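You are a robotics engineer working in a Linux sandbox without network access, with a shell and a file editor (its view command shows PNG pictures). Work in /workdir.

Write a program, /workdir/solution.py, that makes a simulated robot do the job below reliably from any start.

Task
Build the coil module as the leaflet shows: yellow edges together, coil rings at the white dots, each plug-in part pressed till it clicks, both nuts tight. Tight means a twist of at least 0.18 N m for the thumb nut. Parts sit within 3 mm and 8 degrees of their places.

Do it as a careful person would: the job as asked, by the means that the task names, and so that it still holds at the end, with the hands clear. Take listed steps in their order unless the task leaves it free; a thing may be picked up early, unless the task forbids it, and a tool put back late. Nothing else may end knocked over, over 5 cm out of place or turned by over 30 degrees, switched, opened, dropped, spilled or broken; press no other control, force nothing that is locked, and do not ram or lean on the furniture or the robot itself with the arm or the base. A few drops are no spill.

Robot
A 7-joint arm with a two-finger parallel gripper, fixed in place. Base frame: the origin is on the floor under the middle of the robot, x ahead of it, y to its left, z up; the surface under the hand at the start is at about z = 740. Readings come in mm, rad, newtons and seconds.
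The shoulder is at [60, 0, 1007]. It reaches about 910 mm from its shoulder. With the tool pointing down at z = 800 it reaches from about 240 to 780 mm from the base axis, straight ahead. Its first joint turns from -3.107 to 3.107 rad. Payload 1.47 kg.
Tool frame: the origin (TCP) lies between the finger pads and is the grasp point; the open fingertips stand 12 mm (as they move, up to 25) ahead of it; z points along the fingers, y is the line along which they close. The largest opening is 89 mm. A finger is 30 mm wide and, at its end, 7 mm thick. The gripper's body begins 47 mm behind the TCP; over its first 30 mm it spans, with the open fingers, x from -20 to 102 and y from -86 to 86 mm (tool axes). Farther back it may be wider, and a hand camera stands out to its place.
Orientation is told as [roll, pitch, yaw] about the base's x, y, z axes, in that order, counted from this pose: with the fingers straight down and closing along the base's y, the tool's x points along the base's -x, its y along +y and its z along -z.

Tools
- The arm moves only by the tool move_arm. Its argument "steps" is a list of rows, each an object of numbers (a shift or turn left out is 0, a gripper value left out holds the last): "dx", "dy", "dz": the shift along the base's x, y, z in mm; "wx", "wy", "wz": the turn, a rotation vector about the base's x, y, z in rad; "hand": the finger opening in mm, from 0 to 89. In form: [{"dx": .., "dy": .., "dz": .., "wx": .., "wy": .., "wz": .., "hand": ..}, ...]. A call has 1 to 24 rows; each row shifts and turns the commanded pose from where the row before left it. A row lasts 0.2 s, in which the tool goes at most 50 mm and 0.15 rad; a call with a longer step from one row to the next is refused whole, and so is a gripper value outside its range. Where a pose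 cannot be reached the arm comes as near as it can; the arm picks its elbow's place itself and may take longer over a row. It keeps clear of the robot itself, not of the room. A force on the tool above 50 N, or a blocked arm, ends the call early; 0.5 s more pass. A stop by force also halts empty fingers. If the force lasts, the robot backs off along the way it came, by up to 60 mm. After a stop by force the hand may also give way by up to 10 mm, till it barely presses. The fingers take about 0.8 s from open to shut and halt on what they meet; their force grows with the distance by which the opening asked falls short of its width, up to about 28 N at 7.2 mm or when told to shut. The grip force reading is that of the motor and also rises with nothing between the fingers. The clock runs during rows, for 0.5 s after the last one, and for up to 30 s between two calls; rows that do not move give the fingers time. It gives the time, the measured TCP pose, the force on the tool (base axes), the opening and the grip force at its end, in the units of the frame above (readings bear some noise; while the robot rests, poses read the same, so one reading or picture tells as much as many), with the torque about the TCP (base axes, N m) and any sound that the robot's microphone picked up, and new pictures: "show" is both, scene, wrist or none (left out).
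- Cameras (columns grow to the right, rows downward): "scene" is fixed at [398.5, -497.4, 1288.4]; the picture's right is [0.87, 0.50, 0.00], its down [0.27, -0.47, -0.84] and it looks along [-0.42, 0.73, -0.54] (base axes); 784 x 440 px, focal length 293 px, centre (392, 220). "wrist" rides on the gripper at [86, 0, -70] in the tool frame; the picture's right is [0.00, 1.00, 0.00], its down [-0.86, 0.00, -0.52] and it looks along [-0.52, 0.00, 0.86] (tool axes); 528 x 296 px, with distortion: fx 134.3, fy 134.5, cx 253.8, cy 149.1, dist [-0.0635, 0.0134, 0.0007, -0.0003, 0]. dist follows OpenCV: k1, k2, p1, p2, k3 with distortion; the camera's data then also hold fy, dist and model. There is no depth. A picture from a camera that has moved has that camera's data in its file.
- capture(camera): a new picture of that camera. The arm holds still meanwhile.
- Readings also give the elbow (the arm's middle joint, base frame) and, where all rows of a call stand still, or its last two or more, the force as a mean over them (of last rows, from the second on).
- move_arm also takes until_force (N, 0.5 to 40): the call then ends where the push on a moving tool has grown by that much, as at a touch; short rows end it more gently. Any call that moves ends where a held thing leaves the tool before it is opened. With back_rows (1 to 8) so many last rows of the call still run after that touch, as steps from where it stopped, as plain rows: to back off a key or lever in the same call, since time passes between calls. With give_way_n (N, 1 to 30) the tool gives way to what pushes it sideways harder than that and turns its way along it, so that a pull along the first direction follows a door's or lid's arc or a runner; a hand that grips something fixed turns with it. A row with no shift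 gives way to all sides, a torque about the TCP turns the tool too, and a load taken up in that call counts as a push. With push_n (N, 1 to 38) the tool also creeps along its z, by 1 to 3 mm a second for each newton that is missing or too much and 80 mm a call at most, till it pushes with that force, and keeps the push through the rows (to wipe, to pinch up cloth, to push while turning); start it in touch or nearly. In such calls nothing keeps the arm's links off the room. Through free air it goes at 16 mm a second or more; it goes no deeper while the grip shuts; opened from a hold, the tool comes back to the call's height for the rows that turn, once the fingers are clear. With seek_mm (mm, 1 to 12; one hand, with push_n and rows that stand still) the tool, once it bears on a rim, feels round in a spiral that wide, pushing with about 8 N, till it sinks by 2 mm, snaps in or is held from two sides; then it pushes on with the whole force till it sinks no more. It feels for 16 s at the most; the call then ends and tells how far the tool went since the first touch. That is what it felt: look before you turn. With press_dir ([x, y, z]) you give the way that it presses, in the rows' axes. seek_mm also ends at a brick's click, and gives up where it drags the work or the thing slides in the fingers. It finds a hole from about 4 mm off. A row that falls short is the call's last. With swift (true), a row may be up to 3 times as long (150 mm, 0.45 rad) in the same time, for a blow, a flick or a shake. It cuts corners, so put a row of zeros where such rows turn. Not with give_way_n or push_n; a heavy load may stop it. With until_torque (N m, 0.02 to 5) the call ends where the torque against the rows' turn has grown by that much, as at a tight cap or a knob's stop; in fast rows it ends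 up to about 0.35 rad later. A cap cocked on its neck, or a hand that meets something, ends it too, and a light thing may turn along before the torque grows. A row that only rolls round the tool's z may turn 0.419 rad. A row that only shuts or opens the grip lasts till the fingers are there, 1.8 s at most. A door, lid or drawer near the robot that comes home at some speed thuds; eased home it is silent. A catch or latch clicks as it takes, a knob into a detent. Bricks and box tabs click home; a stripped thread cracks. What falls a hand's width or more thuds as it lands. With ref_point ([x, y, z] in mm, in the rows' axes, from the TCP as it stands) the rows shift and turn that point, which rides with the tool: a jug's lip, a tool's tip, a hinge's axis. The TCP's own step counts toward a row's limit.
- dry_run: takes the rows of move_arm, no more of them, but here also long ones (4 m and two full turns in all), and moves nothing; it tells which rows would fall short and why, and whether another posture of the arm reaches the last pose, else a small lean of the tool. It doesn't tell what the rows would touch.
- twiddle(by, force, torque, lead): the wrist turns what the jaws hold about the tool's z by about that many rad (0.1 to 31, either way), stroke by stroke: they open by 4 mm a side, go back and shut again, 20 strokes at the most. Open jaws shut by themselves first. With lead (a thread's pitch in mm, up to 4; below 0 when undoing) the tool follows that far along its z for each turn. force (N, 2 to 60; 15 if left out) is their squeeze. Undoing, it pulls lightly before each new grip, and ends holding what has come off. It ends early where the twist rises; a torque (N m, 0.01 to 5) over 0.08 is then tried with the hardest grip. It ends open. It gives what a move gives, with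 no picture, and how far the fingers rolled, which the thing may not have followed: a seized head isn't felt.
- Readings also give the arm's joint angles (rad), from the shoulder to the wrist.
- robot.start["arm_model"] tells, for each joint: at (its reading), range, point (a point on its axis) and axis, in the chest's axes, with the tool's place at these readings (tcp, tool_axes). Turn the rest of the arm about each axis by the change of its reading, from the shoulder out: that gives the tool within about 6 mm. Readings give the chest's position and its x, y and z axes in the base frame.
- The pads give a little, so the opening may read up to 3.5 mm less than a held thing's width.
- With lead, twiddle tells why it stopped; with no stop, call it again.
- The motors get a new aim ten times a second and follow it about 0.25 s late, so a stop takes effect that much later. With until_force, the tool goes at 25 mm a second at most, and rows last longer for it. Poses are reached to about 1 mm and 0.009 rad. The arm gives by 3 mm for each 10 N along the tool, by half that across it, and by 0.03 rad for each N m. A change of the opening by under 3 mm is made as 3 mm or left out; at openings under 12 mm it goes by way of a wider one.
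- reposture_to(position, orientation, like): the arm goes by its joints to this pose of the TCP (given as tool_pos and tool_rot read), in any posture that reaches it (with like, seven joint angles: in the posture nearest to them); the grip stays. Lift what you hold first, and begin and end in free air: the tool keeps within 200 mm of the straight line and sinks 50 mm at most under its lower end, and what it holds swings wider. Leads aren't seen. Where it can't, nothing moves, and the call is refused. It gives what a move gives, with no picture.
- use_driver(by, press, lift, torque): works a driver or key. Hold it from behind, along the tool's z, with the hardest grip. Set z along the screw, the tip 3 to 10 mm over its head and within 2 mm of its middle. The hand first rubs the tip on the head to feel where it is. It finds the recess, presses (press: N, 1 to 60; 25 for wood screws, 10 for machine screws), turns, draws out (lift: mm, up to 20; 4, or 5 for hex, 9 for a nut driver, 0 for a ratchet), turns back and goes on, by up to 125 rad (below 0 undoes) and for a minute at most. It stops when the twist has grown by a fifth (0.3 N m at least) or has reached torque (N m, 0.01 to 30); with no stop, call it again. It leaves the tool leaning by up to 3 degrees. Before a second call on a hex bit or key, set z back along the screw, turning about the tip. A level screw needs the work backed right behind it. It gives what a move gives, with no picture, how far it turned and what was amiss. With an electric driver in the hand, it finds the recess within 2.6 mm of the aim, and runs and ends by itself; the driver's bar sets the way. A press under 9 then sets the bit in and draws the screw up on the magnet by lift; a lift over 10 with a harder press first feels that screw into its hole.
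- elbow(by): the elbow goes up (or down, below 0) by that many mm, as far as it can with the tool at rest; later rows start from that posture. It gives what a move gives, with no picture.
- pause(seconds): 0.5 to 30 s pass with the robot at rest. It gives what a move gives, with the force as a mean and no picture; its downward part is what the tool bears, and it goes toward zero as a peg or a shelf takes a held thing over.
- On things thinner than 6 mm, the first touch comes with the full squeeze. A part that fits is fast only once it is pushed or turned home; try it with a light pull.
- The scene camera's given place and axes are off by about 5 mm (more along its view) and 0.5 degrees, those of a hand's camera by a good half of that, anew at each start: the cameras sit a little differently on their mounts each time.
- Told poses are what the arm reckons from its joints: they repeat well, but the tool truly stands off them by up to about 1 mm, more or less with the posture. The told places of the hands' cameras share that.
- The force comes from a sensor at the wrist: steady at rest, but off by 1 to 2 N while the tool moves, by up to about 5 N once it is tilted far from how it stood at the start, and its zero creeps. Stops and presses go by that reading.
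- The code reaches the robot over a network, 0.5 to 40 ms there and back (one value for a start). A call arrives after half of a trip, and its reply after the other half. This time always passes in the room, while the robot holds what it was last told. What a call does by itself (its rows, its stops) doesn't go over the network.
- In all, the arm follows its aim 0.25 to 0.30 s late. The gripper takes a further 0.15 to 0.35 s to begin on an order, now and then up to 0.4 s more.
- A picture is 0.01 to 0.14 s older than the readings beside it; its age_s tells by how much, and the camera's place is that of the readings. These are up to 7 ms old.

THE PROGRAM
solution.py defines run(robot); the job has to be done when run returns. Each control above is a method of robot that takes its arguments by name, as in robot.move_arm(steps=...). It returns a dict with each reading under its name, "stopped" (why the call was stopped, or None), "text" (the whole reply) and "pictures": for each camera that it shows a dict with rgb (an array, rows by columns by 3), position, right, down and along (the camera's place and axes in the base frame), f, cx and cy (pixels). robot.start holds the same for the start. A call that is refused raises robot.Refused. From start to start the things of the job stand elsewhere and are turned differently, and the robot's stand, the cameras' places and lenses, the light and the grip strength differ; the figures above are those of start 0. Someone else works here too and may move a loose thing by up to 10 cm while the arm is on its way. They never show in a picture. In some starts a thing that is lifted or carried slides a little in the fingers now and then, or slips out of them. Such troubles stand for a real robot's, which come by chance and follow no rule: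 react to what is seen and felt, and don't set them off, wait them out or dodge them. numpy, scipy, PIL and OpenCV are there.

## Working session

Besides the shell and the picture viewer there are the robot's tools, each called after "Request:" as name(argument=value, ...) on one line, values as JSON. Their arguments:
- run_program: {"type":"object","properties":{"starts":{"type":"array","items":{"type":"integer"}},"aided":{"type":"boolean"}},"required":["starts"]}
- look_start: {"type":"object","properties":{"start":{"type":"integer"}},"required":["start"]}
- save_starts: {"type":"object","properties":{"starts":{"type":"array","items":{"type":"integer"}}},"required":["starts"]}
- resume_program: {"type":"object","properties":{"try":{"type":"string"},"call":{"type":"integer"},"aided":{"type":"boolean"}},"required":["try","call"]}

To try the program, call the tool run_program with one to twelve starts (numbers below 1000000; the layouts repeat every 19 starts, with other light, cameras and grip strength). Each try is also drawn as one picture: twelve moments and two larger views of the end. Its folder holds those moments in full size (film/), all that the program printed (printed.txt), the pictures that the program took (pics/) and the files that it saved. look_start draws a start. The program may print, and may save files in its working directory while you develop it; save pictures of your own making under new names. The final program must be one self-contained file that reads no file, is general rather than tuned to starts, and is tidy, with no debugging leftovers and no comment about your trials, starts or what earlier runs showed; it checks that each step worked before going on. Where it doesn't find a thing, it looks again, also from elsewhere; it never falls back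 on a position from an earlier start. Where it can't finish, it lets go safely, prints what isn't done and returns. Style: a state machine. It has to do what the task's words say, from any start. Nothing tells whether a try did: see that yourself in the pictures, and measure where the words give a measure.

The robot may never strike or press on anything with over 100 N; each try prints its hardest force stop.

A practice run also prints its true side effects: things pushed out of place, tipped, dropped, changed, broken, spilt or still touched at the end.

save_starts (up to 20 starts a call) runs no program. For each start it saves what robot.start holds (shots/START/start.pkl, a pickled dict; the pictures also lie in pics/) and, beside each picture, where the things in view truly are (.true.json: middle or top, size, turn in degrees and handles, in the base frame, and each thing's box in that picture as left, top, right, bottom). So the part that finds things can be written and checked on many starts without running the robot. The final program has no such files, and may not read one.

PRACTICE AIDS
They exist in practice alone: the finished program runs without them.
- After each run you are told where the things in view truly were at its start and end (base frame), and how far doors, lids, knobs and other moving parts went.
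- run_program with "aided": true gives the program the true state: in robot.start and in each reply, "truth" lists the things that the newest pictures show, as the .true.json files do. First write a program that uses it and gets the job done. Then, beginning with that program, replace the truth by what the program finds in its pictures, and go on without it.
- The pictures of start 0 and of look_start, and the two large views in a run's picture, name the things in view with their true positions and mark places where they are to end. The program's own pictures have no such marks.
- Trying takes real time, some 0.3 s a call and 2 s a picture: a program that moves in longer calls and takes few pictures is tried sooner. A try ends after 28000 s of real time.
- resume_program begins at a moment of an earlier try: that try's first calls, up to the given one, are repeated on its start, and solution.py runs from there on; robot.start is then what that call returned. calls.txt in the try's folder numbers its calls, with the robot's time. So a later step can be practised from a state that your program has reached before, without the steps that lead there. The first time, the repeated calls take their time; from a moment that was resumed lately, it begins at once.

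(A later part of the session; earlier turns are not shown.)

```bash
cd /workdir; cat /tmp/b.txt | tail -60; ls src dev; wc -l src/*
```

```text
dev:
back.py
bare0.pkl
bare1.pkl
bare11.pkl
bare12.pkl
bare13.pkl
bare16.pkl
bare18.pkl
bare2.pkl
bare3.pkl
bare4.pkl
bare5.pkl
bare7.pkl
base.py
benches.py
big.pkl
build.py
bundle.py
cam.py
d1.py
dims.py
exp1.py
exp2.py
exp3.py
exp_orbit.py
exparm.py
explib.py
fake.py
fit_big.py
fit_ch.py
fit_rest.py
fit_small.py
logs.py
mosaic.py
mount11.pkl
mount11b.pkl
record.py
st11.py
stock0.pkl
stock1.pkl
stock11.pkl
stock12.pkl
stock13.pkl
stock16.pkl
stock18.pkl
stock2.pkl
stock3.pkl
stock4.pkl
stock5.pkl
stock7.pkl
survey1.py
survey2.py
t_bench.py
t_moves.py
t_paint.py
t_plan.py
t_plates.py
t_rest.py
t_stock.py
trace.py
truth.json

src:
a_geometry.py
b_kinematics.py
c_shapes.py
d_view.py
e_hand.py
f_models.py
g_search.py
h_relief.py
i_arm.py
j_grasps.py
k_world.py
l_job.py
  115 src/a_geometry.py
   86 src/b_kinematics.py
  127 src/c_shapes.py
  165 src/d_view.py
   48 src/e_hand.py
  120 src/f_models.py
  201 src/g_search.py
   55 src/h_relief.py
  155 src/i_arm.py
  174 src/j_grasps.py
  255 src/k_world.py
  337 src/l_job.py
 1838 total
```

```bash
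cd /workdir; cat src/l_job*
```

```text
# ---------------------------------------------------------------- the job, as a state machine

MOST_SETBACKS, MOST_TOURS, MOST_SNAGS = 40, 3, 4


def leaflet_steps():
    """The leaflet's steps in their order: a kind, and the frames on the chassis that its parts go to."""
    seat = BOARD_LEVEL + BOARD_THICKNESS
    steps = [("board", [pose(BOARD_LEVEL * Z)])]
    steps += [(kind, [pose((*at, seat)) for at in places]) for kind, places in SOCKETS.items()]
    steps += [("sleeve", [pose((x, 0, seat)) for x in (-STUD_X, STUD_X)]), ("cover", [pose((seat + 76) * Z)])]
    return steps + [("nut", [pose((x, 0, seat + 79)) for x in (-STUD_X, STUD_X)])]


def in_hand(move, hold, tool, view, others):
    """How the hand truly holds the thing, from a picture: it may have slid or swung between the pads."""
    kind, shape = move.thing.kind, move.thing.shape
    pinched = tool @ pose(Z * (fingertip(move.pinch.width) - 10))
    relative = inverse(pinched) @ tool @ inverse(hold)
    down = -retreat(tool) @ tool[:3, :3]
    basis = np.array([[*down, 0, 0, 0], [*np.cross(Y, down), 0, 0, 0], [0, 0, 0, *Y]])
    spread = np.array([6.0, 0.8, 0.04])

    def frame_for(slip):
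        return pinched @ nudged(np.eye(4), slip @ basis) @ relative

    slips = lattice(np.arange(-2, 16.0), [0], np.arange(-0.4, 0.41, 0.04) * min(1, 60 / shape.radius))
    scores = view.agreement(shape, np.array([frame_for(slip) for slip in slips]), 0.8)[0]
    slip = slips[np.argmax(scores - np.abs(slips) @ (0.006, 0, 0.3))]
    outer = (basis.reshape(-1, 3) @ tool[:3, :3].T).reshape(-1, 6)
    for reach in (2, 1.5, 1.2, 1.2):
        thing = Thing(kind, frame_for(slip))
        edges = Edges(thing, view, reach, in_the_way(thing, view, others))
        rows, prior = edges.rows(pinched[:3, 3]) @ outer.T, np.diag(1.5 / spread ** 2)
        slip = slip + np.linalg.solve(rows.T @ (rows * edges.weights[:, None]) + prior,
                                      rows.T @ (edges.weights * edges.misses) - prior @ slip)
    return inverse(frame_for(slip)) @ tool


def seating(kind, frame, views):
    """How far above its seat a part is seen to stand, and how well it is seen there."""
    rises = np.arange(-3, 16, 0.5)
    scores = rate(SHAPES[kind], np.array([shifted(frame, Z * rise) for rise in rises]), views, 0.8)
    return rises[scores.argmax()], scores.max()


class Job:
    """Each state is a method that returns the next state."""

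    def __init__(self, robot):
        self.arm = Arm(robot)
        views = [View(picture, Camera()) for picture in robot.start["pictures"].values()]
        self.world = World(self.arm.kinematics.shoulder, views)
        self.begin()

    def begin(self):
        self.steps = leaflet_steps()
        self.part = None                # the thing being worked on
        self.move = None                # what is planned for it
        self.hold = None                # the tool's pose in the thing's frame while it is held
        self.attempts = 0               # at fitting it with this hold
        self.tours = 0                  # of the bench since the last part was fitted
        self.setbacks = 0

    def run(self, state):
        while state:
            try:
                state = state()
            except Trouble as trouble:
                print(f"{state.__name__}: {trouble}")
                self.setbacks += 1
                state = self.recover if self.setbacks < MOST_SETBACKS and state != self.give_up else self.give_up

    def due(self):
        """The kind whose turn it is, and its free places on the chassis."""
        for kind, places in self.steps:
            free = [place for place in places if not any(np.allclose(place, frame) for _, frame in self.world.fitted)]
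            if free:
                return kind, free
        return None, []

    def look_at(self, point, sides, height):
        """Pictures of a point from several sides."""
        relief, views = self.world.relief(), []
        for side in sides:
            tool = self.arm.viewpoint(point, side, height, relief)
            if tool is not None:
                self.arm.travel(tool, relief)
                views.append(self.arm.look())
        return views

    def look_round(self, point, height):
        """Pictures of a point from three sides, beginning with the one that the hand is nearest to."""
        outward = heading(point - self.arm.kinematics.shoulder)
        sides = (1.6, 0, -1.6) if wrap(heading(self.arm.tool[:3, 0]) - outward) > 0 else (-1.6, 0, 1.6)
        views = self.look_at(point, sides, height)
        if len(views) < 2:
            raise Trouble("a place cannot be looked at")
        return views

    # ---- finding

    def survey(self):
        """Goes over the whole bench, each time by other stations."""
        if self.tours >= MOST_TOURS:
            return self.give_up
        bench, views, offset = self.world.bench, [], (0, 60, -50)[self.tours % 3]
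        self.tours += 1
        for stations, depth, side in ((np.linspace(-480, 480, 7), 110, -1.3), (np.linspace(450, -450, 6), 330, 0.0),
                                      (np.linspace(-450, 450, 7), 70, 1.3)):
            for station in stations:
                views += self.look_at(apply(bench, (station + offset, depth + offset, 0)), [side], 215)
        self.world.take_stock(views)
        return self.choose

    def choose(self):
        """Picks the part that is to be fitted next."""
        kind, _ = self.due()
        if kind is None:
            return self.finish
        candidates = [thing for thing in self.world.candidates(kind) if self.world.snags_at(thing) < MOST_SNAGS]
        if not candidates:
            return self.survey
        self.part = candidates[0]
        return self.inspect

    def inspect(self):
        """Looks at the part and its neighbours closely, and follows it if it has been moved."""
        world, old = self.world, self.part
        if old.kind in COUNTS:
            views = self.look_round(old.centre, 150)
            world.find_loose(views, pose((*old.centre[:2], TABLE_Z), world.bench[:3, :3]), 135, 135, doubted=old)
        else:
            views = self.look_round(old.centre, 220)
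            if not world.confirm(old, views):
                world.forget(old)
                world.find_big(old.kind, views, old.centre)
        distances = {np.linalg.norm(thing.centre - old.centre): thing for thing in world.candidates(old.kind)}
        if min(distances, default=np.inf) > 30:
            print(f"the {old.kind} is not where it was")
            return self.choose
        self.part = distances[min(distances)]
        return self.plan

    def plan(self):
        world, part = self.world, self.part
        self.move = world.plan(self.arm.kinematics, part, [world.chassis.frame @ place for place in self.due()[1]])
        if self.move is None:
            world.snags.append(part.centre)
            print(f"there is no way to take the {part.kind} as it lies")
            return self.choose
        return self.pick

    # ---- taking

    def pick(self):
        """Hovers over the part, checks that it is still there, and grips it."""
        arm, world, move, thing = self.arm, self.world, self.move, self.move.thing
        grasp = thing.frame @ move.hold
        tips = apply(grasp, Z * fingertip(move.opening))[2]
        back = retreat(grasp) * (apply(thing.frame, thing.shape.extremes)[:, 2].max() - tips + 18)
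        arm.travel(shifted(grasp, back), world.relief(), hand=move.opening)
        view = arm.look()
        seen = improve(thing.kind, thing.frame, [view], FLAT, 1.0, 200)
        if seen.score < 0.6 * LEAST_SCORE[thing.kind] or np.linalg.norm(seen.centre - thing.centre) > 5:
            raise Trouble(f"the {thing.kind} is not as it was seen")
        fit([thing], [view], [FLAT], world.things(self.part), (2, 1.5, 1.2))
        grasp = thing.frame @ move.hold
        arm.settle(shifted(grasp, back * 0.8), 0.8)
        if arm.touch(grasp, 7) and gap_between(grasp, arm.tool)[0] > 2.5:
            raise Trouble(f"the fingers met something over the {thing.kind}")
        miss = apply(inverse(grasp), arm.tool[:3, 3])
        arm.grip(0)
        if not -3.5 < arm.gap - move.pinch.width < 2.0 or arm.gap < 0.5:
            raise Trouble(f"the {thing.kind} is not between the pads as it should be")
        world.forget(self.part)
        self.take_hold(move.hold @ pose(miss * (1, 0, 1)))
        self.attempts = 0
        if not arm.shift(retreat(grasp) * 14, step=5.0):
            raise Trouble(f"the {thing.kind} did not come up")
        return self.carry

    def take_hold(self, hold):
        shape = self.move.thing.shape
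        self.hold = hold
        self.arm.load = apply(inverse(hold), np.r_[shape.extremes, shape.skin[0][::6]])

    def let_go(self):
        """Opens the fingers and draws them clear of the thing; returns where it is left."""
        arm, move = self.arm, self.move
        thing = Thing(move.thing.kind, arm.tool @ inverse(self.hold), 1.0)
        arm.grip(move.release)
        self.hold, arm.load = None, arm.load[:0]
        tips = apply(arm.tool, Z * fingertip(move.release))[2]
        arm.shift(retreat(arm.tool) * (apply(thing.frame, thing.shape.extremes)[:, 2].max() - tips + 20), step=12.0)
        return thing

    def carry(self):
        """Brings the thing over its target and lines it up by sight, first from high up, then from near."""
        arm, move, kind = self.arm, self.move, self.move.thing.kind
        relief, entry = self.world.relief(), Z * (self.entry_height() + 6)
        arm.travel(arm.over(shifted(move.target @ self.hold, entry + 15 * Z), relief, 15), relief)
        view = arm.look()
        self.take_hold(in_hand(move, self.hold, arm.tool, view, self.world.things()))
        self.aim(view)
        goal = shifted(move.target @ self.hold, entry)
        if not arm.follow([shifted(goal, Z * max(0, arm.tool[2, 3] - goal[2, 3] - 10)), shifted(goal, 12 * Z), goal], step=25.0):
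            raise Trouble(f"the {kind} met something on its way down")
        if move.final and kind != "board":
            self.aim(arm.look())
        arm.settle(shifted(move.target @ self.hold, entry), 0.4 if move.final else 1.0)
        if not move.final:
            return self.set_down
        return self.plug if kind in SOCKETS else self.screw if kind == "nut" else self.thread

    def aim(self, view):
        """Corrects the target by where the picture shows the module."""
        world, move, kind = self.world, self.move, self.move.thing.kind
        if move.final and kind != "board":
            held = self.arm.tool @ inverse(self.hold)
            view.cover([apply(held, piece) for piece in move.thing.shape.pieces[kind == "cover":]])
            place = inverse(world.chassis.frame) @ move.target
            if world.locate_module([view], "board" if kind in SOCKETS else "chassis") < MODULE_SCORE:
                raise Trouble("the module is not where it was")
            move.target = world.chassis.frame @ place

    def entry_height(self):
        """How far over its target the thing first meets what takes it."""
        if not self.move.final or self.move.thing.kind in SOCKETS:
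            return SOCKET_HEIGHT
        return self.world.chassis.frame[2, 3] + STUD_TOP - self.move.target[2, 3]

    def height_left(self):
        """How far the held thing is over its target."""
        return (self.arm.tool @ inverse(self.hold))[2, 3] - self.move.target[2, 3]

    # ---- putting

    def set_down(self):
        """Leaves the thing where it can be taken anew."""
        arm, move = self.arm, self.move
        arm.touch(shifted(move.target @ self.hold, -6 * Z), 3)
        self.let_go()
        self.part = Thing(move.thing.kind, move.target, 1.0)
        self.world.remember(self.part)
        return self.plan if move.thing.kind in SOCKETS and move.target[2, 2] > 0.999 else self.inspect

    def plug(self):
        """Feels the part into its socket and presses till it clicks."""
        arm = self.arm
        arm.heard = ""
        arm.touch(self.move.target @ self.hold, 4)
        if "snap" not in arm.heard:
            arm.press(24, seek=4)
        if "snap" not in arm.heard and self.height_left() > SOCKET_HEIGHT - 3:
            return self.try_again
        self.let_go()
        return self.verify

    def thread(self):
        """Lowers the board, a sleeve or the cover over the studs."""
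        arm = self.arm
        for _ in range(3):
            arm.touch(shifted(self.move.target @ self.hold, -6 * Z), 5)
            if self.height_left() < 4:
                self.let_go()
                return self.verify
            arm.press(8, seek=4)
        return self.try_again

    def screw(self):
        """Starts the nut on its stud and turns it till it is tight."""
        arm = self.arm
        arm.touch(self.move.target @ self.hold, 3)
        for _ in range(6):
            arm.call("twiddle", by=31, lead=1.0, torque=0.25)
            if "tight" in arm.reading["text"]:
                break
        self.let_go()
        return self.verify

    def try_again(self):
        """Lifts the thing off and lines it up once more."""
        self.attempts += 1
        self.arm.shift(Z * (self.entry_height() + 10 - self.height_left()), step=8.0)
        if self.attempts >= 3:
            raise Trouble(f"the {self.move.thing.kind} does not go in")
        return self.carry

    def verify(self):
        """Checks by sight that the part sits in its place."""
        world, kind, target = self.world, self.move.thing.kind, self.move.target
        rise, score = seating(kind, target, [self.arm.look()])
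        if score < 0.5 * LEAST_SCORE[kind] or rise > 3 and "snap" not in self.arm.heard:
            self.part = Thing(kind, shifted(target, Z * rise), 1.0)
            world.remember(self.part)
            raise Trouble(f"the {kind} is not seen in its place")
        places = [(gap_between(world.chassis.frame @ place, target)[0], place) for place in self.due()[1]]
        world.fitted.append((kind, min(places, key=lambda pair: pair[0])[1]))
        self.tours = 0
        return self.choose

    # ---- ending

    def recover(self):
        """Puts back what the hand holds, or gets the empty hand clear; then looks at the part again."""
        arm, move = self.arm, self.move
        if self.hold is not None and arm.gap > max(0.5, move.pinch.width - 4):
            move.target, move.release, move.final = move.thing.frame, move.opening, False
            return self.carry
        if self.hold is not None:
            self.part = Thing(move.thing.kind, arm.tool @ inverse(self.hold))
            self.part.frame = grounded(self.part.shape, self.part.frame[None], 10)[0]
            self.world.remember(self.part)
        self.hold, arm.load = None, arm.load[:0]
        if move is None:
            return self.survey
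        self.world.snags.append(self.part.centre)
        arm.grip(max(arm.gap, move.opening))
        arm.shift(retreat(arm.tool) * 30, step=10.0)
        return self.inspect

    def give_up(self):
        kind, places = self.due()
        print(f"Not done: {len(places)} x {kind}, and the steps after it.")
        if self.hold is not None:
            self.arm.touch(shifted(self.arm.tool, Z * (TABLE_Z - self.arm.tool[2, 3])), 3)
            self.let_go()

    def finish(self):
        self.arm.shift(Z * 40)
        print("The coil module is built.")


def run(robot):
    job = Job(robot)
    job.run(job.survey)
```

```bash
cd /workdir; ps aux | grep t_moves | head; cat /tmp/b.txt; cat src/k_world.py
```

```text
agent     4564  0.0  0.0   4320  2648 ?        S    12:43   0:00 grep t_moves
# ---------------------------------------------------------------- what is where

COUNTS = {"sleeve": 2, "capacitor": 2, "relay": 2, "terminal": 1, "fuse": 1, "nut": 2, "coil": 8}
# scores from which a find is believed
LEAST_SCORE = {"coil": 0.28, "sleeve": 0.33, "capacitor": 0.35, "relay": 0.35, "terminal": 0.38, "fuse": 0.38, "nut": 0.38,
               "chassis": 0.4, "board": 0.42, "cover": 0.3, "rack": 0.33, "tray": 0.38, "holder": 0.38,
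               "board rest": 0.4, "cover rest": 0.3, "leaflet foot": 0.2}
HEADINGS = {"board": np.arange(0, 360, 6), "cover": np.arange(0, 180, 5), "leaflet foot": np.arange(-30, 31, 3)}
MODULE_SCORE = 0.2
CLUTTER_HEIGHT = 28.0


def mark_of(thing):
    return apply(thing.frame, MARKS[thing.kind][1])


def freedom_of(kind):
    return FREE if kind in PINCHES and kind != "chassis" else FLAT


class World:
    """All that is known about the bench."""

    def __init__(self, shoulder, views):
        self.shoulder = shoulder
        self.bench, self.half_width = find_bench(views)
        self.big, self.loose = {"leaflet": Thing("back row", self.bench @ pose((0, 365, 0)))}, []
        self.fitted = []                # kinds with their frames on the chassis
        size = np.array(Relief.SIZE) // 4
        self.cells = (lattice(*map(np.arange, size), [0]) * 4 * Relief.CELL + Relief.CORNER).reshape(*size, 3)
        self.bare = np.zeros(size, bool)
        self.explained = np.zeros(size, bool)
        self.snags = []                 # places where taking a thing did not work

    @property
    def chassis(self):
        return self.big["chassis"]

    def module(self):
        return [Thing(kind, self.chassis.frame @ frame) for kind, frame in self.fitted]

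    def things(self, without=None):
        return [thing for thing in [*self.big.values(), *self.loose] if thing is not without] + self.module()

    def missing(self, kind):
        return COUNTS[kind] - sum(thing.kind == kind for thing in self.things())

    def snags_at(self, thing):
        return sum(np.linalg.norm(place - thing.centre) < 12 for place in self.snags)

    def candidates(self, kind):
        """The things of a kind that are yet to be fitted: the sure, standing and topmost ones first."""
        def order(thing):
            return (self.snags_at(thing), thing.score < LEAST_SCORE[kind] + 0.09,
                    -round(thing.centre[2] / 4), -thing.score)

        return sorted((thing for thing in [*self.big.values(), *self.loose] if thing.kind == kind), key=order)

    def forget(self, thing):
        self.loose = [other for other in self.loose if other is not thing]
        self.big = {kind: other for kind, other in self.big.items() if other is not thing}

    def remember(self, thing):
        if thing.kind in COUNTS:
            self.loose.append(thing)
        else:
            self.big[thing.kind] = thing

    def on_bench(self, local, inset):
        return (np.abs(local[..., 0]) < self.half_width - inset) & (local[..., 1] > inset)

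    def possible(self, points):
        """Which points a part might be at: within reach, and not in the air before the bench."""
        local = apply(inverse(self.bench), points)
        return (local[:, 1] > 1.3 * (local[:, 2] - 30)) & (np.linalg.norm((points - self.shoulder)[:, :2], axis=1) < 900)

    def relief(self, without=None):
        """The heights of the known things, of what else covers the table, of the back wall and the robot."""
        unknown = ndimage.binary_opening(self.on_bench(self.cells, 15) & ~self.bare & ~self.explained, np.ones((2, 2)))
        column = np.linalg.norm((apply(self.bench, self.cells) - self.shoulder)[..., :2], axis=2) < 90
        heights = np.max([unknown * CLUTTER_HEIGHT, column * 330, (self.cells[..., 1] > BENCH_DEPTH) * 900], 0)
        return Relief(self.bench, self.things(without), np.kron(heights, np.ones((4, 4))).astype(np.float32))

    def note_bare_table(self, views):
        points = apply(self.bench, self.cells)
        for view in views:
            near = np.linalg.norm(points - view.eye, axis=2) < 480
            self.bare |= near & (sample(view.paints[0] * view.clear, view.project(points)) > 0.6)
        self.explained |= Relief(self.bench, self.things()).heights(points, 14) > 0

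    def find_big(self, kind, views, around=None, reach=130):
        """Looks for a big thing, all over the bench or round a place; returns whether it was found."""
        if kind == "leaflet foot":
            region = self.bench @ pose((0, 450, 0)), 250, 110
        elif around is None:
            region = self.bench @ pose((0, 300, 0)), self.half_width, 300
        else:
            region = pose((*around[:2], TABLE_Z), self.bench[:3, :3]), reach, reach
        known = [other for other in self.big.values() if other.kind in MARKS and other.kind != kind]
        thing = find_plate(kind, views, *region, HEADINGS.get(kind, np.arange(-54, 55, 6)), known * (around is None))
        if thing is None or thing.score < LEAST_SCORE[kind]:
            return False
        self.remember(Thing("leaflet", thing.frame, thing.score) if kind == "leaflet foot" else thing)
        return True

    def take_stock(self, views):
        """Finds everything anew in views of the whole bench."""
        placed = [kind for kind, _ in self.fitted]
        for kind in ("chassis", "rack", "tray", "holder", "board", "cover", "leaflet foot"):
            if kind not in placed and not self.confirm(self.big.get(kind), views):
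                self.find_big(kind, views)
        if "chassis" not in self.big:
            raise Trouble("the chassis is not to be seen")
        plates = [self.big[kind] for kind in ("chassis", "rack", "tray", "holder", "board") if kind in self.big]
        if not placed:
            fit(plates, views, [freedom_of(plate.kind) for plate in plates], plates,
                (3, 3, 2.5, 2, 1.5, 1.2, 1.2, 1.2), calibrate=True)
        for kind in ("board", "cover"):
            if kind in self.big and kind + " rest" not in self.big:
                self.find_big(kind + " rest", views, self.big[kind].centre)
        self.find_loose(views, self.bench @ pose((0, 290, 0)), self.half_width, 330)

    def confirm(self, thing, views):
        """Refits a known big thing; returns whether it is still there."""
        if thing is None:
            return False
        found = improve(thing.kind, thing.frame, views, freedom_of(thing.kind), 3.0)
        if found.score < 0.8 * LEAST_SCORE[thing.kind]:
            return False
        fit([found], views, [freedom_of(thing.kind)], self.things(thing))
        thing.frame, thing.score = found.frame, found.score
        return True

    def locate_module(self, views, by):
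        """Sets the chassis by close views of itself or of its board; returns how well they bear that out."""
        place = dict(self.fitted).get(by, np.eye(4))
        found = Thing(by, self.chassis.frame @ place)
        found.score = rate(found.shape, found.frame[None], views, 0.8)[0]
        rival = improve(by, found.frame, views, FLAT, 3.0, 30)
        if rival.score > found.score + 0.06:
            found = rival
        if found.score > MODULE_SCORE:
            fit([found], views, [FREE], [thing for thing in self.things() if thing.kind != by], (2, 1.5, 1.2, 1.2))
            frame = found.frame @ inverse(place)
            self.chassis.frame = flat_pose(*frame[:3, 3], heading(frame[:3, 0]))
        return found.score

    def find_loose(self, views, frame, half_width, half_depth, doubted=None):
        """Finds the small parts in a region anew."""
        def inside(thing):
            mark = mark_of(thing)
            return ((np.abs(apply(inverse(frame), mark)[:2]) < (half_width - 8, half_depth - 8)).all()
                    and np.count_nonzero(nearness(views, mark[None])) > 1)

        old = [thing for thing in self.loose if inside(thing)]
        self.loose = [thing for thing in self.loose if thing not in old]
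        ground, known = self.relief(), self.things()
        found = [improve(thing.kind, thing.frame, views, FREE, 2.5, self.highest(ground, thing.centre)) for thing in old]
        sure = [new for new, thing in zip(found, old) if new.score > LEAST_SCORE[new.kind] + 0.12 and thing is not doubted]
        for kind, (plate, homes) in HOMES.items():
            kept = [Thing(kind, self.big[plate].frame @ home) for home in homes if plate in self.big]
            kept = [improve(kind, thing.frame, views, FLAT, 1.0) for thing in filter(inside, kept)]
            kept = [Thing(kind, thing.frame, thing.score + 0.08) for thing in kept if thing.score > LEAST_SCORE[kind]]
            found += kept
            sure += [thing for thing in kept if not any(thing.clashes(other) for other in sure)]
        space = Space(views, frame, half_width, half_depth, self.possible)
        for kind in COUNTS:
            wanted = self.missing(kind) - sum(thing.kind == kind for thing in sure)
            for patch in space.patches(MARKS[kind][0], 2 * wanted + 4, known + sure) if wanted > 0 else ():
                found += spot(kind, patch, views, self.highest(ground, patch))
        for thing in sorted(found, key=lambda thing: -thing.score):
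            if thing.kind == "sleeve" and thing.frame[2, 2] < 0:
                thing.frame = thing.frame @ pose(76 * Z, turn(math.pi * X))
            if (thing.score > LEAST_SCORE[thing.kind] and self.missing(thing.kind) > -1 and inside(thing)
                    and not any(thing.clashes(other) or other.distance(mark_of(thing)[None]) < 1
                                for other in self.things())):
                self.loose.append(thing)
        for thing in filter(found.__contains__, self.loose):
            fit([thing], views, [FREE], self.things(), (2, 1.5, 1.2, 1.2))
        self.note_bare_table(views)

    @staticmethod
    def highest(ground, point):
        """How high over the table a part's foot may be near that point."""
        return float(np.clip(ground.heights(point, 25), 12, 45)) + 2

    def free_spots(self, relief, room, near, count=14):
        """Well separated bare places within easy reach, each with a cost."""
        points = apply(self.bench, self.cells)
        bare = ndimage.binary_erosion(self.bare, disc(room / 6 - 1)) & self.on_bench(self.cells, 55)
        points = points[bare & (relief.heights(points, room) == 0)]
        reach = np.linalg.norm((points - self.shoulder)[:, :2], axis=1)
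        costs = (np.maximum(0, np.abs(reach - 510) - 90) / 80 + np.linalg.norm(points - near, axis=1) / 500
                 + 0.4 * (relief.heights(points, room + 20) > 0))
        spots = []
        while len(spots) < count and np.isfinite(costs).any():
            spots.append((points[costs.argmin()], costs.min()))
            costs[np.linalg.norm(points - spots[-1][0], axis=1) < 40] = np.inf
        return spots

    def table_places(self, thing, relief, attitude):
        """Frames, with costs, at which a small part rests on the table in that attitude."""
        low = (thing.shape.extremes @ attitude[2]).min()
        room = 14 + np.linalg.norm(((thing.shape.extremes - thing.shape.middle) @ attitude.T)[:, :2], axis=1).max()
        return [(pose(point - rotation @ thing.shape.middle * (1, 1, 0) - low * Z, rotation), cost)
                for point, cost in self.free_spots(relief, round(room), thing.centre)
                for rotation in turns(np.outer(np.radians(np.arange(0, 360, 20)), Z)) @ attitude]

    def parking_places(self, thing, relief):
        """Frames, with costs, at which a plate lies level and within easy reach on the table or on other plates."""
        half = thing.shape.extremes.max(0)
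        under = lattice(np.linspace(-half[0], half[0], 40), np.linspace(-half[1], half[1], 24), [0])
        quarters = [((under[:, :2] * signs) > 15).all(1) for signs in lattice((-1, 1), (-1, 1))]
        plates = Relief(self.bench, [other for other in self.big.values() if other.kind not in PINCHES or other is self.chassis])
        spots = apply(self.bench, lattice(np.arange(-500, 501, 20), np.arange(80, 400, 20), [0]))
        spots = spots[np.abs(np.linalg.norm((spots - self.shoulder)[:, :2], axis=1) - 520) < 150]
        places = []
        for rotation in turns(np.outer(np.radians(np.arange(0, 360, 15)), Z)):
            points = spots[:, None] + under @ rotation.T
            bearing = plates.heights(points, 3)
            level = bearing.max(1)
            steady = np.all([(bearing[:, quarter] > level[:, None] - 1.2).any(1) for quarter in quarters], 0)
            good = np.nonzero(steady & (level < 21) & (relief.heights(points, 9).max(1) < level + 1.5))[0]
            costs = np.linalg.norm(spots[good] - self.chassis.centre, axis=1) / 300
            places += [(pose(spots[good[k]] + level[good[k]] * Z, rotation), costs[k]) for k in np.argsort(costs)[:8:2]]
        return places

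    def plan(self, kinematics, thing, goals):
        """The move that fits the thing, or else one that leaves it better placed for that; or None."""
        planner = Planner(kinematics, self.relief(thing), thing)
        goals = [(frame, 0) for goal in goals for frame in likenesses(thing.kind, goal)]
        move = planner.best_move(goals, *FITTING_LEAN.get(thing.kind, (0.3, 6)), True)
        for places in self.stopovers(thing, planner.relief):
            move = move or planner.best_move(places(), 1.45, 1.0, False)
        return move

    def stopovers(self, thing, relief):
        """Ways to list the places where a thing may be put down for a new grip, the most useful first."""
        if thing.kind in ("board", "cover"):
            return [lambda: self.parking_places(thing, relief)]

        def upright():
            if thing.kind != "fuse":
                return self.table_places(thing, relief, np.eye(3))
            slots = likenesses("fuse", self.big["tray"].frame @ pose(FUSE_SLOT)) if "tray" in self.big else []
            return [(slot, 0) for slot in slots if np.linalg.norm(slot[:3, 3] - thing.frame[:3, 3]) > 8]

        def lying():
            return [place for side in (1, -1) for place in self.table_places(thing, relief, turn(side * math.pi / 2 * X))]

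        return [upright, lying]


# the most that the hand may lean while it fits a thing, and what each radian of that costs
FITTING_LEAN = {"board": (0.8, 2), "cover": (0.8, 2), "nut": (0.02, 50), "sleeve": (0.3, 8)}
```

```bash
cd /workdir; cat src/i_arm.py src/j_grasps.py
```

```text
# ---------------------------------------------------------------- the arm

ROW_KEYS = ("dx", "dy", "dz", "wx", "wy", "wz")
CAMERA_AT = np.array([86.0, 0.0, -70.0])
CAMERA_AXES = np.array([[0, -0.86, -0.52], [1, 0, 0], [0, -0.52, 0.86]])


class Arm:
    """The robot's controls in terms of poses."""

    def __init__(self, robot):
        self.robot, self.reading = robot, robot.start
        self.kinematics, self.camera = Kinematics(robot.start), Camera()
        self.heard = ""
        self.load = np.zeros((0, 3))    # points on what the hand holds, in the tool frame

    @property
    def tool(self):
        axes = Rotation.from_euler("xyz", self.reading["tool_rot"]).as_matrix() * (-1, 1, -1)
        return pose(self.reading["tool_pos"], axes)

    @property
    def joints(self):
        return np.array(self.reading["joint angles"])

    @property
    def gap(self):
        return self.reading["finger_gap"]

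    def call(self, control, **arguments):
        """Runs one control; returns whether it ran to its end."""
        try:
            self.reading = getattr(self.robot, control)(**arguments)
        except self.robot.Refused as refusal:
            raise Trouble(f"{control} was refused: {refusal}") from refusal
        self.heard += str(self.reading.get("heard") or "")
        return not self.reading["stopped"]

    def follow(self, path, hand=None, rest=0, step=48.0, **options):
        """Moves straight from pose to pose; returns whether nothing stopped it."""
        rows = []
        for start, end in zip([self.tool, *path], path):
            change = difference(end, start)
            count = max(1, math.ceil(max(np.linalg.norm(change[:3]) / step, np.linalg.norm(change[3:]) / 0.145)))
            rows += [dict(zip(ROW_KEYS, (change / count).tolist())) for _ in range(count)]
        rows += [{} for _ in range(rest)]
        if hand is not None and abs(hand - self.gap) > 1:
            rows[0]["hand"] = float(hand)
        return all(self.call("move_arm", steps=rows[k:k + 24], **options) for k in range(0, len(rows), 24))

    def shift(self, offset, **options):
        return self.follow([shifted(self.tool, offset)], **options)

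    def grip(self, opening):
        self.call("move_arm", steps=[{"hand": float(opening)}])

    def touch(self, goal, force):
        """Moves gently toward the goal; returns whether it met something on the way."""
        return not self.follow([goal], step=5.0, until_force=force)

    def press(self, force, seek=None):
        """Presses straight down, if asked first feeling round for a hole."""
        feel = {"seek_mm": seek} if seek else {}
        self.call("move_arm", steps=[{}] * 3, push_n=force, press_dir=[0, 0, -1], **feel)

    def settle(self, goal, tolerance=0.4):
        """Creeps up to a pose until it is met closely."""
        for attempt in range(3):
            miss = difference(goal, self.tool)
            if np.linalg.norm(miss[:2]) < tolerance and abs(miss[2]) < 2 and np.linalg.norm(miss[3:]) < 0.006:
                return
            if not self.follow([nudged(self.tool, miss * (0.6 if attempt else 1))], step=15.0):
                raise Trouble("the hand met something")

    def headroom(self, joints, relief, gap, margin):
        """How far the arm must rise from that posture to be well clear of everything."""
        links = self.kinematics.links(joints)
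        points = np.concatenate([group[::5] for group in hand_points(10 * math.ceil(gap / 10), 0)] + [self.load])
        return max(relief.shortfall(links[-1], points, 25, margin), relief.arm_shortfall(links))

    def travel(self, goal, relief, hand=None, margin=25.0):
        """Goes to the goal by way of the joints, rising over whatever is in between."""
        kinematics, start = self.kinematics, self.joints
        end = kinematics.solve(goal)
        if end is None:
            raise Trouble("a pose is out of reach")
        count = math.ceil(max(np.abs(end - start).max() / 0.08, gap_between(goal, self.tool)[0] / 25, 1))
        postures = np.linspace(start, end, count + 1)
        path = [kinematics.forward(joints) for joints in postures]
        widest = max(self.gap, hand or 0)
        levels = np.array([tool[2, 3] + max(0, self.headroom(joints, relief, widest, margin))
                           for tool, joints in zip(path, postures)])
        levels = np.minimum(np.maximum.accumulate(levels), np.maximum.accumulate(levels[::-1])[::-1])
        levels = ndimage.maximum_filter1d(levels, 3)
        path = [self.within_reach(shifted(tool, Z * (level - tool[2, 3]))) for tool, level in zip(path, levels)]
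        if hand is not None and path[0][2, 3] > self.tool[2, 3] + 3:
            self.follow(path[:1])
        if not self.follow(thinned(path) + [goal], hand=hand, rest=1):
            raise Trouble("the way was blocked: " + str(self.reading["stopped"]))
        if np.abs(self.joints - end).max() > 0.45 or gap_between(goal, self.tool)[0] > 4:
            self.take_posture(goal, end)

    def over(self, tool, relief, margin):
        """The pose, raised till the hand and its load are clear of everything, as far as the arm reaches."""
        joints = self.kinematics.solve(tool)
        rise = 0 if joints is None else max(0, self.headroom(joints, relief, self.gap, margin))
        poses_over = [shifted(tool, Z * height) for height in np.linspace(rise, 0, 8)]
        return next((above for above in poses_over if self.kinematics.solve(above) is not None), tool)

    def within_reach(self, tool):
        """The pose, drawn toward the shoulder as far as needed."""
        inward = unit((self.kinematics.shoulder - tool[:3, 3]) * (1, 1, 0))
        wrist = apply(tool, Z * -np.linalg.norm(self.kinematics.hand[2])) - self.kinematics.shoulder
        return shifted(tool, inward * max(0, np.linalg.norm(wrist) - 712))

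    def take_posture(self, tool, joints):
        angles = Rotation.from_matrix(tool[:3, :3] * (-1, 1, -1)).as_euler("xyz")
        self.call("reposture_to", position=tool[:3, 3].tolist(), orientation=angles.tolist(), like=joints.tolist())

    def look(self):
        view = View(self.robot.capture(camera="wrist")["pictures"]["wrist"], self.camera)
        view.cover([apply(self.tool, corners) for corners in box_corners(*hand_boxes(self.gap))[:12]
                    if corners[:, 2].min() > -90])
        view.clear[view.source[..., 1] > 245] = 0
        return view

    def viewpoint(self, point, side, height, relief):
        """A tool pose from which the camera sees the point from about that side (0: from beyond it)."""
        outward = heading(point - self.kinematics.shoulder)
        options = lattice((0, 0.4, -0.4, 0.8, -0.8), np.radians((0, 12, 24, 36)), (0, 50, 100, 150, 220, -60, -120))
        for swing, lean, drawn in options[np.argsort(np.abs(options) @ (1.2, 1.5, 0.008))]:
            axes = turn(direction(outward + math.pi / 2) * -lean) @ hand_down(outward + side + swing)
            eye = point + direction(outward + side + swing) * 0.25 * height - direction(outward) * drawn
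            tool = pose(eye * (1, 1, 0) + Z * (TABLE_Z + height) - axes @ CAMERA_AT, axes)
            joints = self.kinematics.solve(tool, spare=12)
            if joints is None:
                continue
            rise = self.headroom(joints, relief, self.gap, 25)
            tool = shifted(tool, Z * max(0, rise))
            across, down, along = (apply(inverse(tool), point) - CAMERA_AT) @ CAMERA_AXES
            joints = self.kinematics.solve(tool, spare=8)
            if (rise < 60 and abs(across) < along and -0.75 * along < down < 0.1 * along
                    and joints is not None and self.kinematics.awkwardness(joints) < 1):
                return tool
        return None


def thinned(path):
    """The path with as few poses as single rows can join."""
    kept = path[:1]
    for tool, following in zip(path[1:], path[2:]):
        distance, angle = gap_between(following, kept[-1])
        if distance > 47 or angle > 0.14:
            kept.append(tool)
    return kept + path[-1:]
# ---------------------------------------------------------------- ways to hold things

# closing axis, middle and size of the piece that is pinched, and a cost for preferring one pinch to another
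PINCHES = {
    "board": [(X, (0, 0, 21), (20, 38, 26), 0), (Y, (0, 0, 21), (20, 38, 26), 0.5)],
    "cover": [(Y, (0, 0, 15), (58, 13.4, 22), 0), (X, (0, 0, 15), (58, 13.4, 22), 0.8)],
    "coil": [(X, (RING_X, 0, 52.5), (6.7, 16, 26), 0.8), (Y, (-9.5, 0, 26), (20, 2, 29), 0),
             (X, (0, 0, 5.7), (45.8, 7.8, 11.4), 2), (Y, (0, 0, 5.7), (45.8, 7.8, 11.4), 2)],
    "capacitor": [(X, (0, 0, 24), (18, 4, 30), 0)],
    "relay": [(Y, (0, 0, 21), (28.9, 12.5, 26), 0), (X, (0, 0, 21), (28.9, 12.5, 26), 0.3),
              (Z, (0, 0, 17), (22.4, 7.2, 34), 1.5)],
    "terminal": [(Y, (0, 0, 17.5), (31, 14, 17), 0), (X, (0, 0, 17.5), (31, 14, 17), 0.3),
                 (Z, (0, 0, 13), (26.4, 8.2, 26), 1.5)],
    "fuse": [(Y, (0, 0, 18.5), (29, 8.5, 21), 0), (X, (0, 0, 18.5), (29, 6.9, 21), 0.3),
             (Z, (0, 0, 14.5), (24, 4, 29), 2)],
    "sleeve": [(X, (0, 0, 61), (14.6, 4, 30), 0), (X, (0, 0, 38), (14.6, 4, 30), 1)],
    "nut": [(X, (0, 0, 9.3), (26, 5, 11.3), 0), (Z, (0, 0, 7.5), (13, 13, 15), 1.5)],
    "chassis": [(Y, (0, -75.3, 14), (30, 23.4, 6), 0), (Y, (0, 0, 14), (30, 4.8, 8), 0.5)],
}
# the turns about its z axis (degrees) that leave a thing as good as it was
LIKENESSES = {**dict.fromkeys(("chassis", "board", "coil", "terminal"), [0]),
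              **dict.fromkeys(("cover", "relay", "fuse"), [0, 180]), **dict.fromkeys(ROUND, range(0, 360, 20))}
# room beside each fingertip: toward the thing, toward its neighbours; and what the lack of it costs
SNUGNESS = ((6.0, 3.0, 0.0), (4.0, 1.5, 0.5), (2.5, 0.0, 1.6))


def likenesses(kind, frame):
    return [frame @ flat_pose(0, 0, 0, math.radians(angle)) for angle in LIKENESSES[kind]]


def retreat(tool):
    """The way up that keeps a thing between the fingers."""
    return unit(Z - tool[:3, 1] * tool[2, 1])


def lean_of(axes):
    return math.acos(np.clip(-axes[2, 2], -1, 1))


class Pinch:
    """One attitude of the hand to a thing, with the tool poses (in the thing's frame) that hold it well."""

    def __init__(self, kind, closing, middle, size, cost, axes):
        self.kind, self.axes, self.width = kind, axes, float(closing @ size)
        self.middle, self.size, self.cost = np.array(middle, float), np.array(size), cost

    def opening(self, room):
        return max(12, round(self.width + 2 * room))

    def holds(self):
        """Tool poses, their costs, and for each snugness which of them the thing's own shape allows."""
        across = np.abs(self.axes[:, 1]) < 0.5
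        face = (lattice(*[np.linspace(-0.45, 0.45, 9 if used else 1) for used in across]) * across * self.size) @ self.axes
        offsets = lattice(np.arange(-16, 17, 2.0), [0], np.arange(-10, 18, 1.5))
        under = (np.abs(face[:, 0] - offsets[:, :1]) < 14.5) & (np.abs(face[:, 2] - offsets[:, 2:] + 17) < 16.5)
        centred = np.abs(under @ face[:, 0]) / (under.sum(1) + 1e-9)
        costs = self.cost + 2.5 * (1 - under.mean(1)) + 0.03 * centred + 0.01 * np.abs(offsets[:, 0])
        good = under.mean(1) > 0.2
        offsets = offsets[good] - Z * fingertip(self.width)
        shape = SHAPES[self.kind]
        points = (np.r_[shape.skin[0], shape.corners] - self.middle) @ self.axes
        points = points[(np.abs(points[:, 1]) > self.width / 2 + 0.3) | (points[:, 2] < -30)]
        fits = []
        for room, _, _ in SNUGNESS:
            fits.append(np.ones(len(offsets), bool))
            for low, high in zip(*hand_boxes(self.opening(room), self.width)):
                near = points[((points > low + offsets.min(0) - 1) & (points < high + offsets.max(0) + 1)).all(1)]
                inside = np.abs(near - offsets[:, None] - (low + high) / 2) < (high - low) / 2 + (1.5, 0, 0.8)
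                fits[-1] &= ~inside.all(2).any(1)
        return poses(self.middle + offsets @ self.axes.T, self.axes), costs[good], fits

    def costs_at(self, frame, relief, wanted):
        """For each wanted hold, the cost of the fingers' room with the thing at the frame, and their opening."""
        tools, _, fits = self.holds
        tools = frame @ tools
        costs, openings = np.full(len(tools), np.inf), np.zeros(len(tools))
        back = retreat(tools[0])
        for (room, margin, cost), fit in zip(SNUGNESS, fits):
            free = np.nonzero(wanted & fit & np.isinf(costs))[0]
            for rise in (0, 12, 25)[:1 if back[2] > 0.995 else 3]:
                for points, spare, headroom in hand_margins(self.opening(room), self.width, margin):
                    free = free[relief.shortfall(tools[free] + pose(back * rise) - np.eye(4), points, spare, headroom) < 0]
            costs[free], openings[free] = cost, self.opening(room)
        return costs, openings


@functools.cache
def pinches(kind):
    result = []
    for closing, *rest in PINCHES[kind]:
        first = np.roll(closing, 1)
        for angle, side in itertools.product(np.radians(np.arange(0, 360, 7.5)), (1, -1)):
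            fingers = turn(closing * angle) @ first
            result.append(Pinch(kind, closing, *rest, np.c_[np.cross(side * closing, fingers), side * closing, fingers]))
    return result


class Move:
    """Taking a thing in a certain way and leaving it at a target."""

    def __init__(self, thing, pinch, hold, opening, target, release, cost, final):
        self.thing, self.pinch, self.hold, self.opening = thing, pinch, hold, opening
        self.target, self.release, self.cost, self.final = target, release, cost, final


class Planner:
    """Finds the next move that brings a thing nearer to being fitted."""

    def __init__(self, kinematics, relief, thing):
        self.kinematics, self.relief, self.thing = kinematics, relief, thing
        self._picks = {}

    def posture_cost(self, tool):
        """Infinite where the arm can't be at the pose and a good way over it."""
        joints = self.kinematics.solve(tool)
        if joints is None or self.relief.arm_shortfall(self.kinematics.links(joints)) > 0:
            return np.inf
        above = self.kinematics.solve(shifted(tool, 70 * Z), near=joints)
        if above is None or np.abs(above - joints).max() > 0.9:
            return np.inf
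        return max(map(self.kinematics.awkwardness, (joints, above)))

    def frames(self):
        """The thing's frame; for a round thing, its likenesses that offer different pinches."""
        kind, frame = self.thing.kind, self.thing.frame
        if kind not in ROUND:
            return [frame]
        if abs(frame[2, 2]) > 0.8:
            return likenesses(kind, frame)[:9]
        level = unit(np.cross(frame[:3, 2], Z))
        frame = pose(frame[:3, 3], np.c_[level, np.cross(frame[:3, 2], level), frame[:3, 2]])
        return [frame @ flat_pose(0, 0, 0, spin) for spin in (0, 0.25, -0.25)]

    def approaches(self):
        """The frames and pinches with the hand more or less on top, the upright ones first."""
        pairs = [(frame, pinch) for frame in self.frames() for pinch in pinches(self.thing.kind)
                 if lean_of(frame[:3, :3] @ pinch.axes) < 1.0 and abs(frame[2, :3] @ pinch.axes[:, 1]) < 0.72]
        return sorted(pairs, key=lambda pair: lean_of(pair[0][:3, :3] @ pair[1].axes) + pair[1].cost)

    def pick(self, frame, pinch):
        """The cost of each hold of the pinch where the thing is now, and the opening to come with."""
        key = frame.tobytes(), pinch
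        if key not in self._picks:
            tools, costs, _ = pinch.holds
            posture = self.posture_cost(frame @ tools[costs.argmin()])
            room, openings = pinch.costs_at(frame, self.relief, np.full(len(tools), np.isfinite(posture)))
            self._picks[key] = costs + room + posture + abs(frame[2, :3] @ pinch.axes[:, 1]), openings
        return self._picks[key]

    def best_move(self, targets, most_lean, lean_cost, final):
        """The cheapest move to one of the targets, each a frame and a cost."""
        best, bound = None, np.inf
        for frame, pinch in self.approaches():
            options = [(extra + lean_cost * lean, target) for target, extra in targets
                       if (lean := lean_of(target[:3, :3] @ pinch.axes)) < most_lean]
            if not options or min(cost for cost, _ in options) + pinch.cost >= bound:
                continue
            costs, openings = self.pick(frame, pinch)
            tools = pinch.holds[0]
            for extra, target in sorted(options, key=lambda option: option[0]):
                if costs.min() + extra >= bound:
                    break
                extra += self.posture_cost(target @ tools[costs.argmin()])
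                wanted = np.isfinite(costs) & (costs + extra < bound)
                if not wanted.any():
                    continue
                room, releases = pinch.costs_at(target, self.relief, wanted)
                total = costs + extra + (0.4 if final else 2) * room
                k = total.argmin()
                if total[k] < bound and np.isfinite(self.posture_cost(frame @ tools[k]) + self.posture_cost(target @ tools[k])):
                    bound = total[k] - 0.05
                    best = Move(Thing(self.thing.kind, frame), pinch, tools[k], openings[k], target, releases[k], total[k], final)
        return best
```

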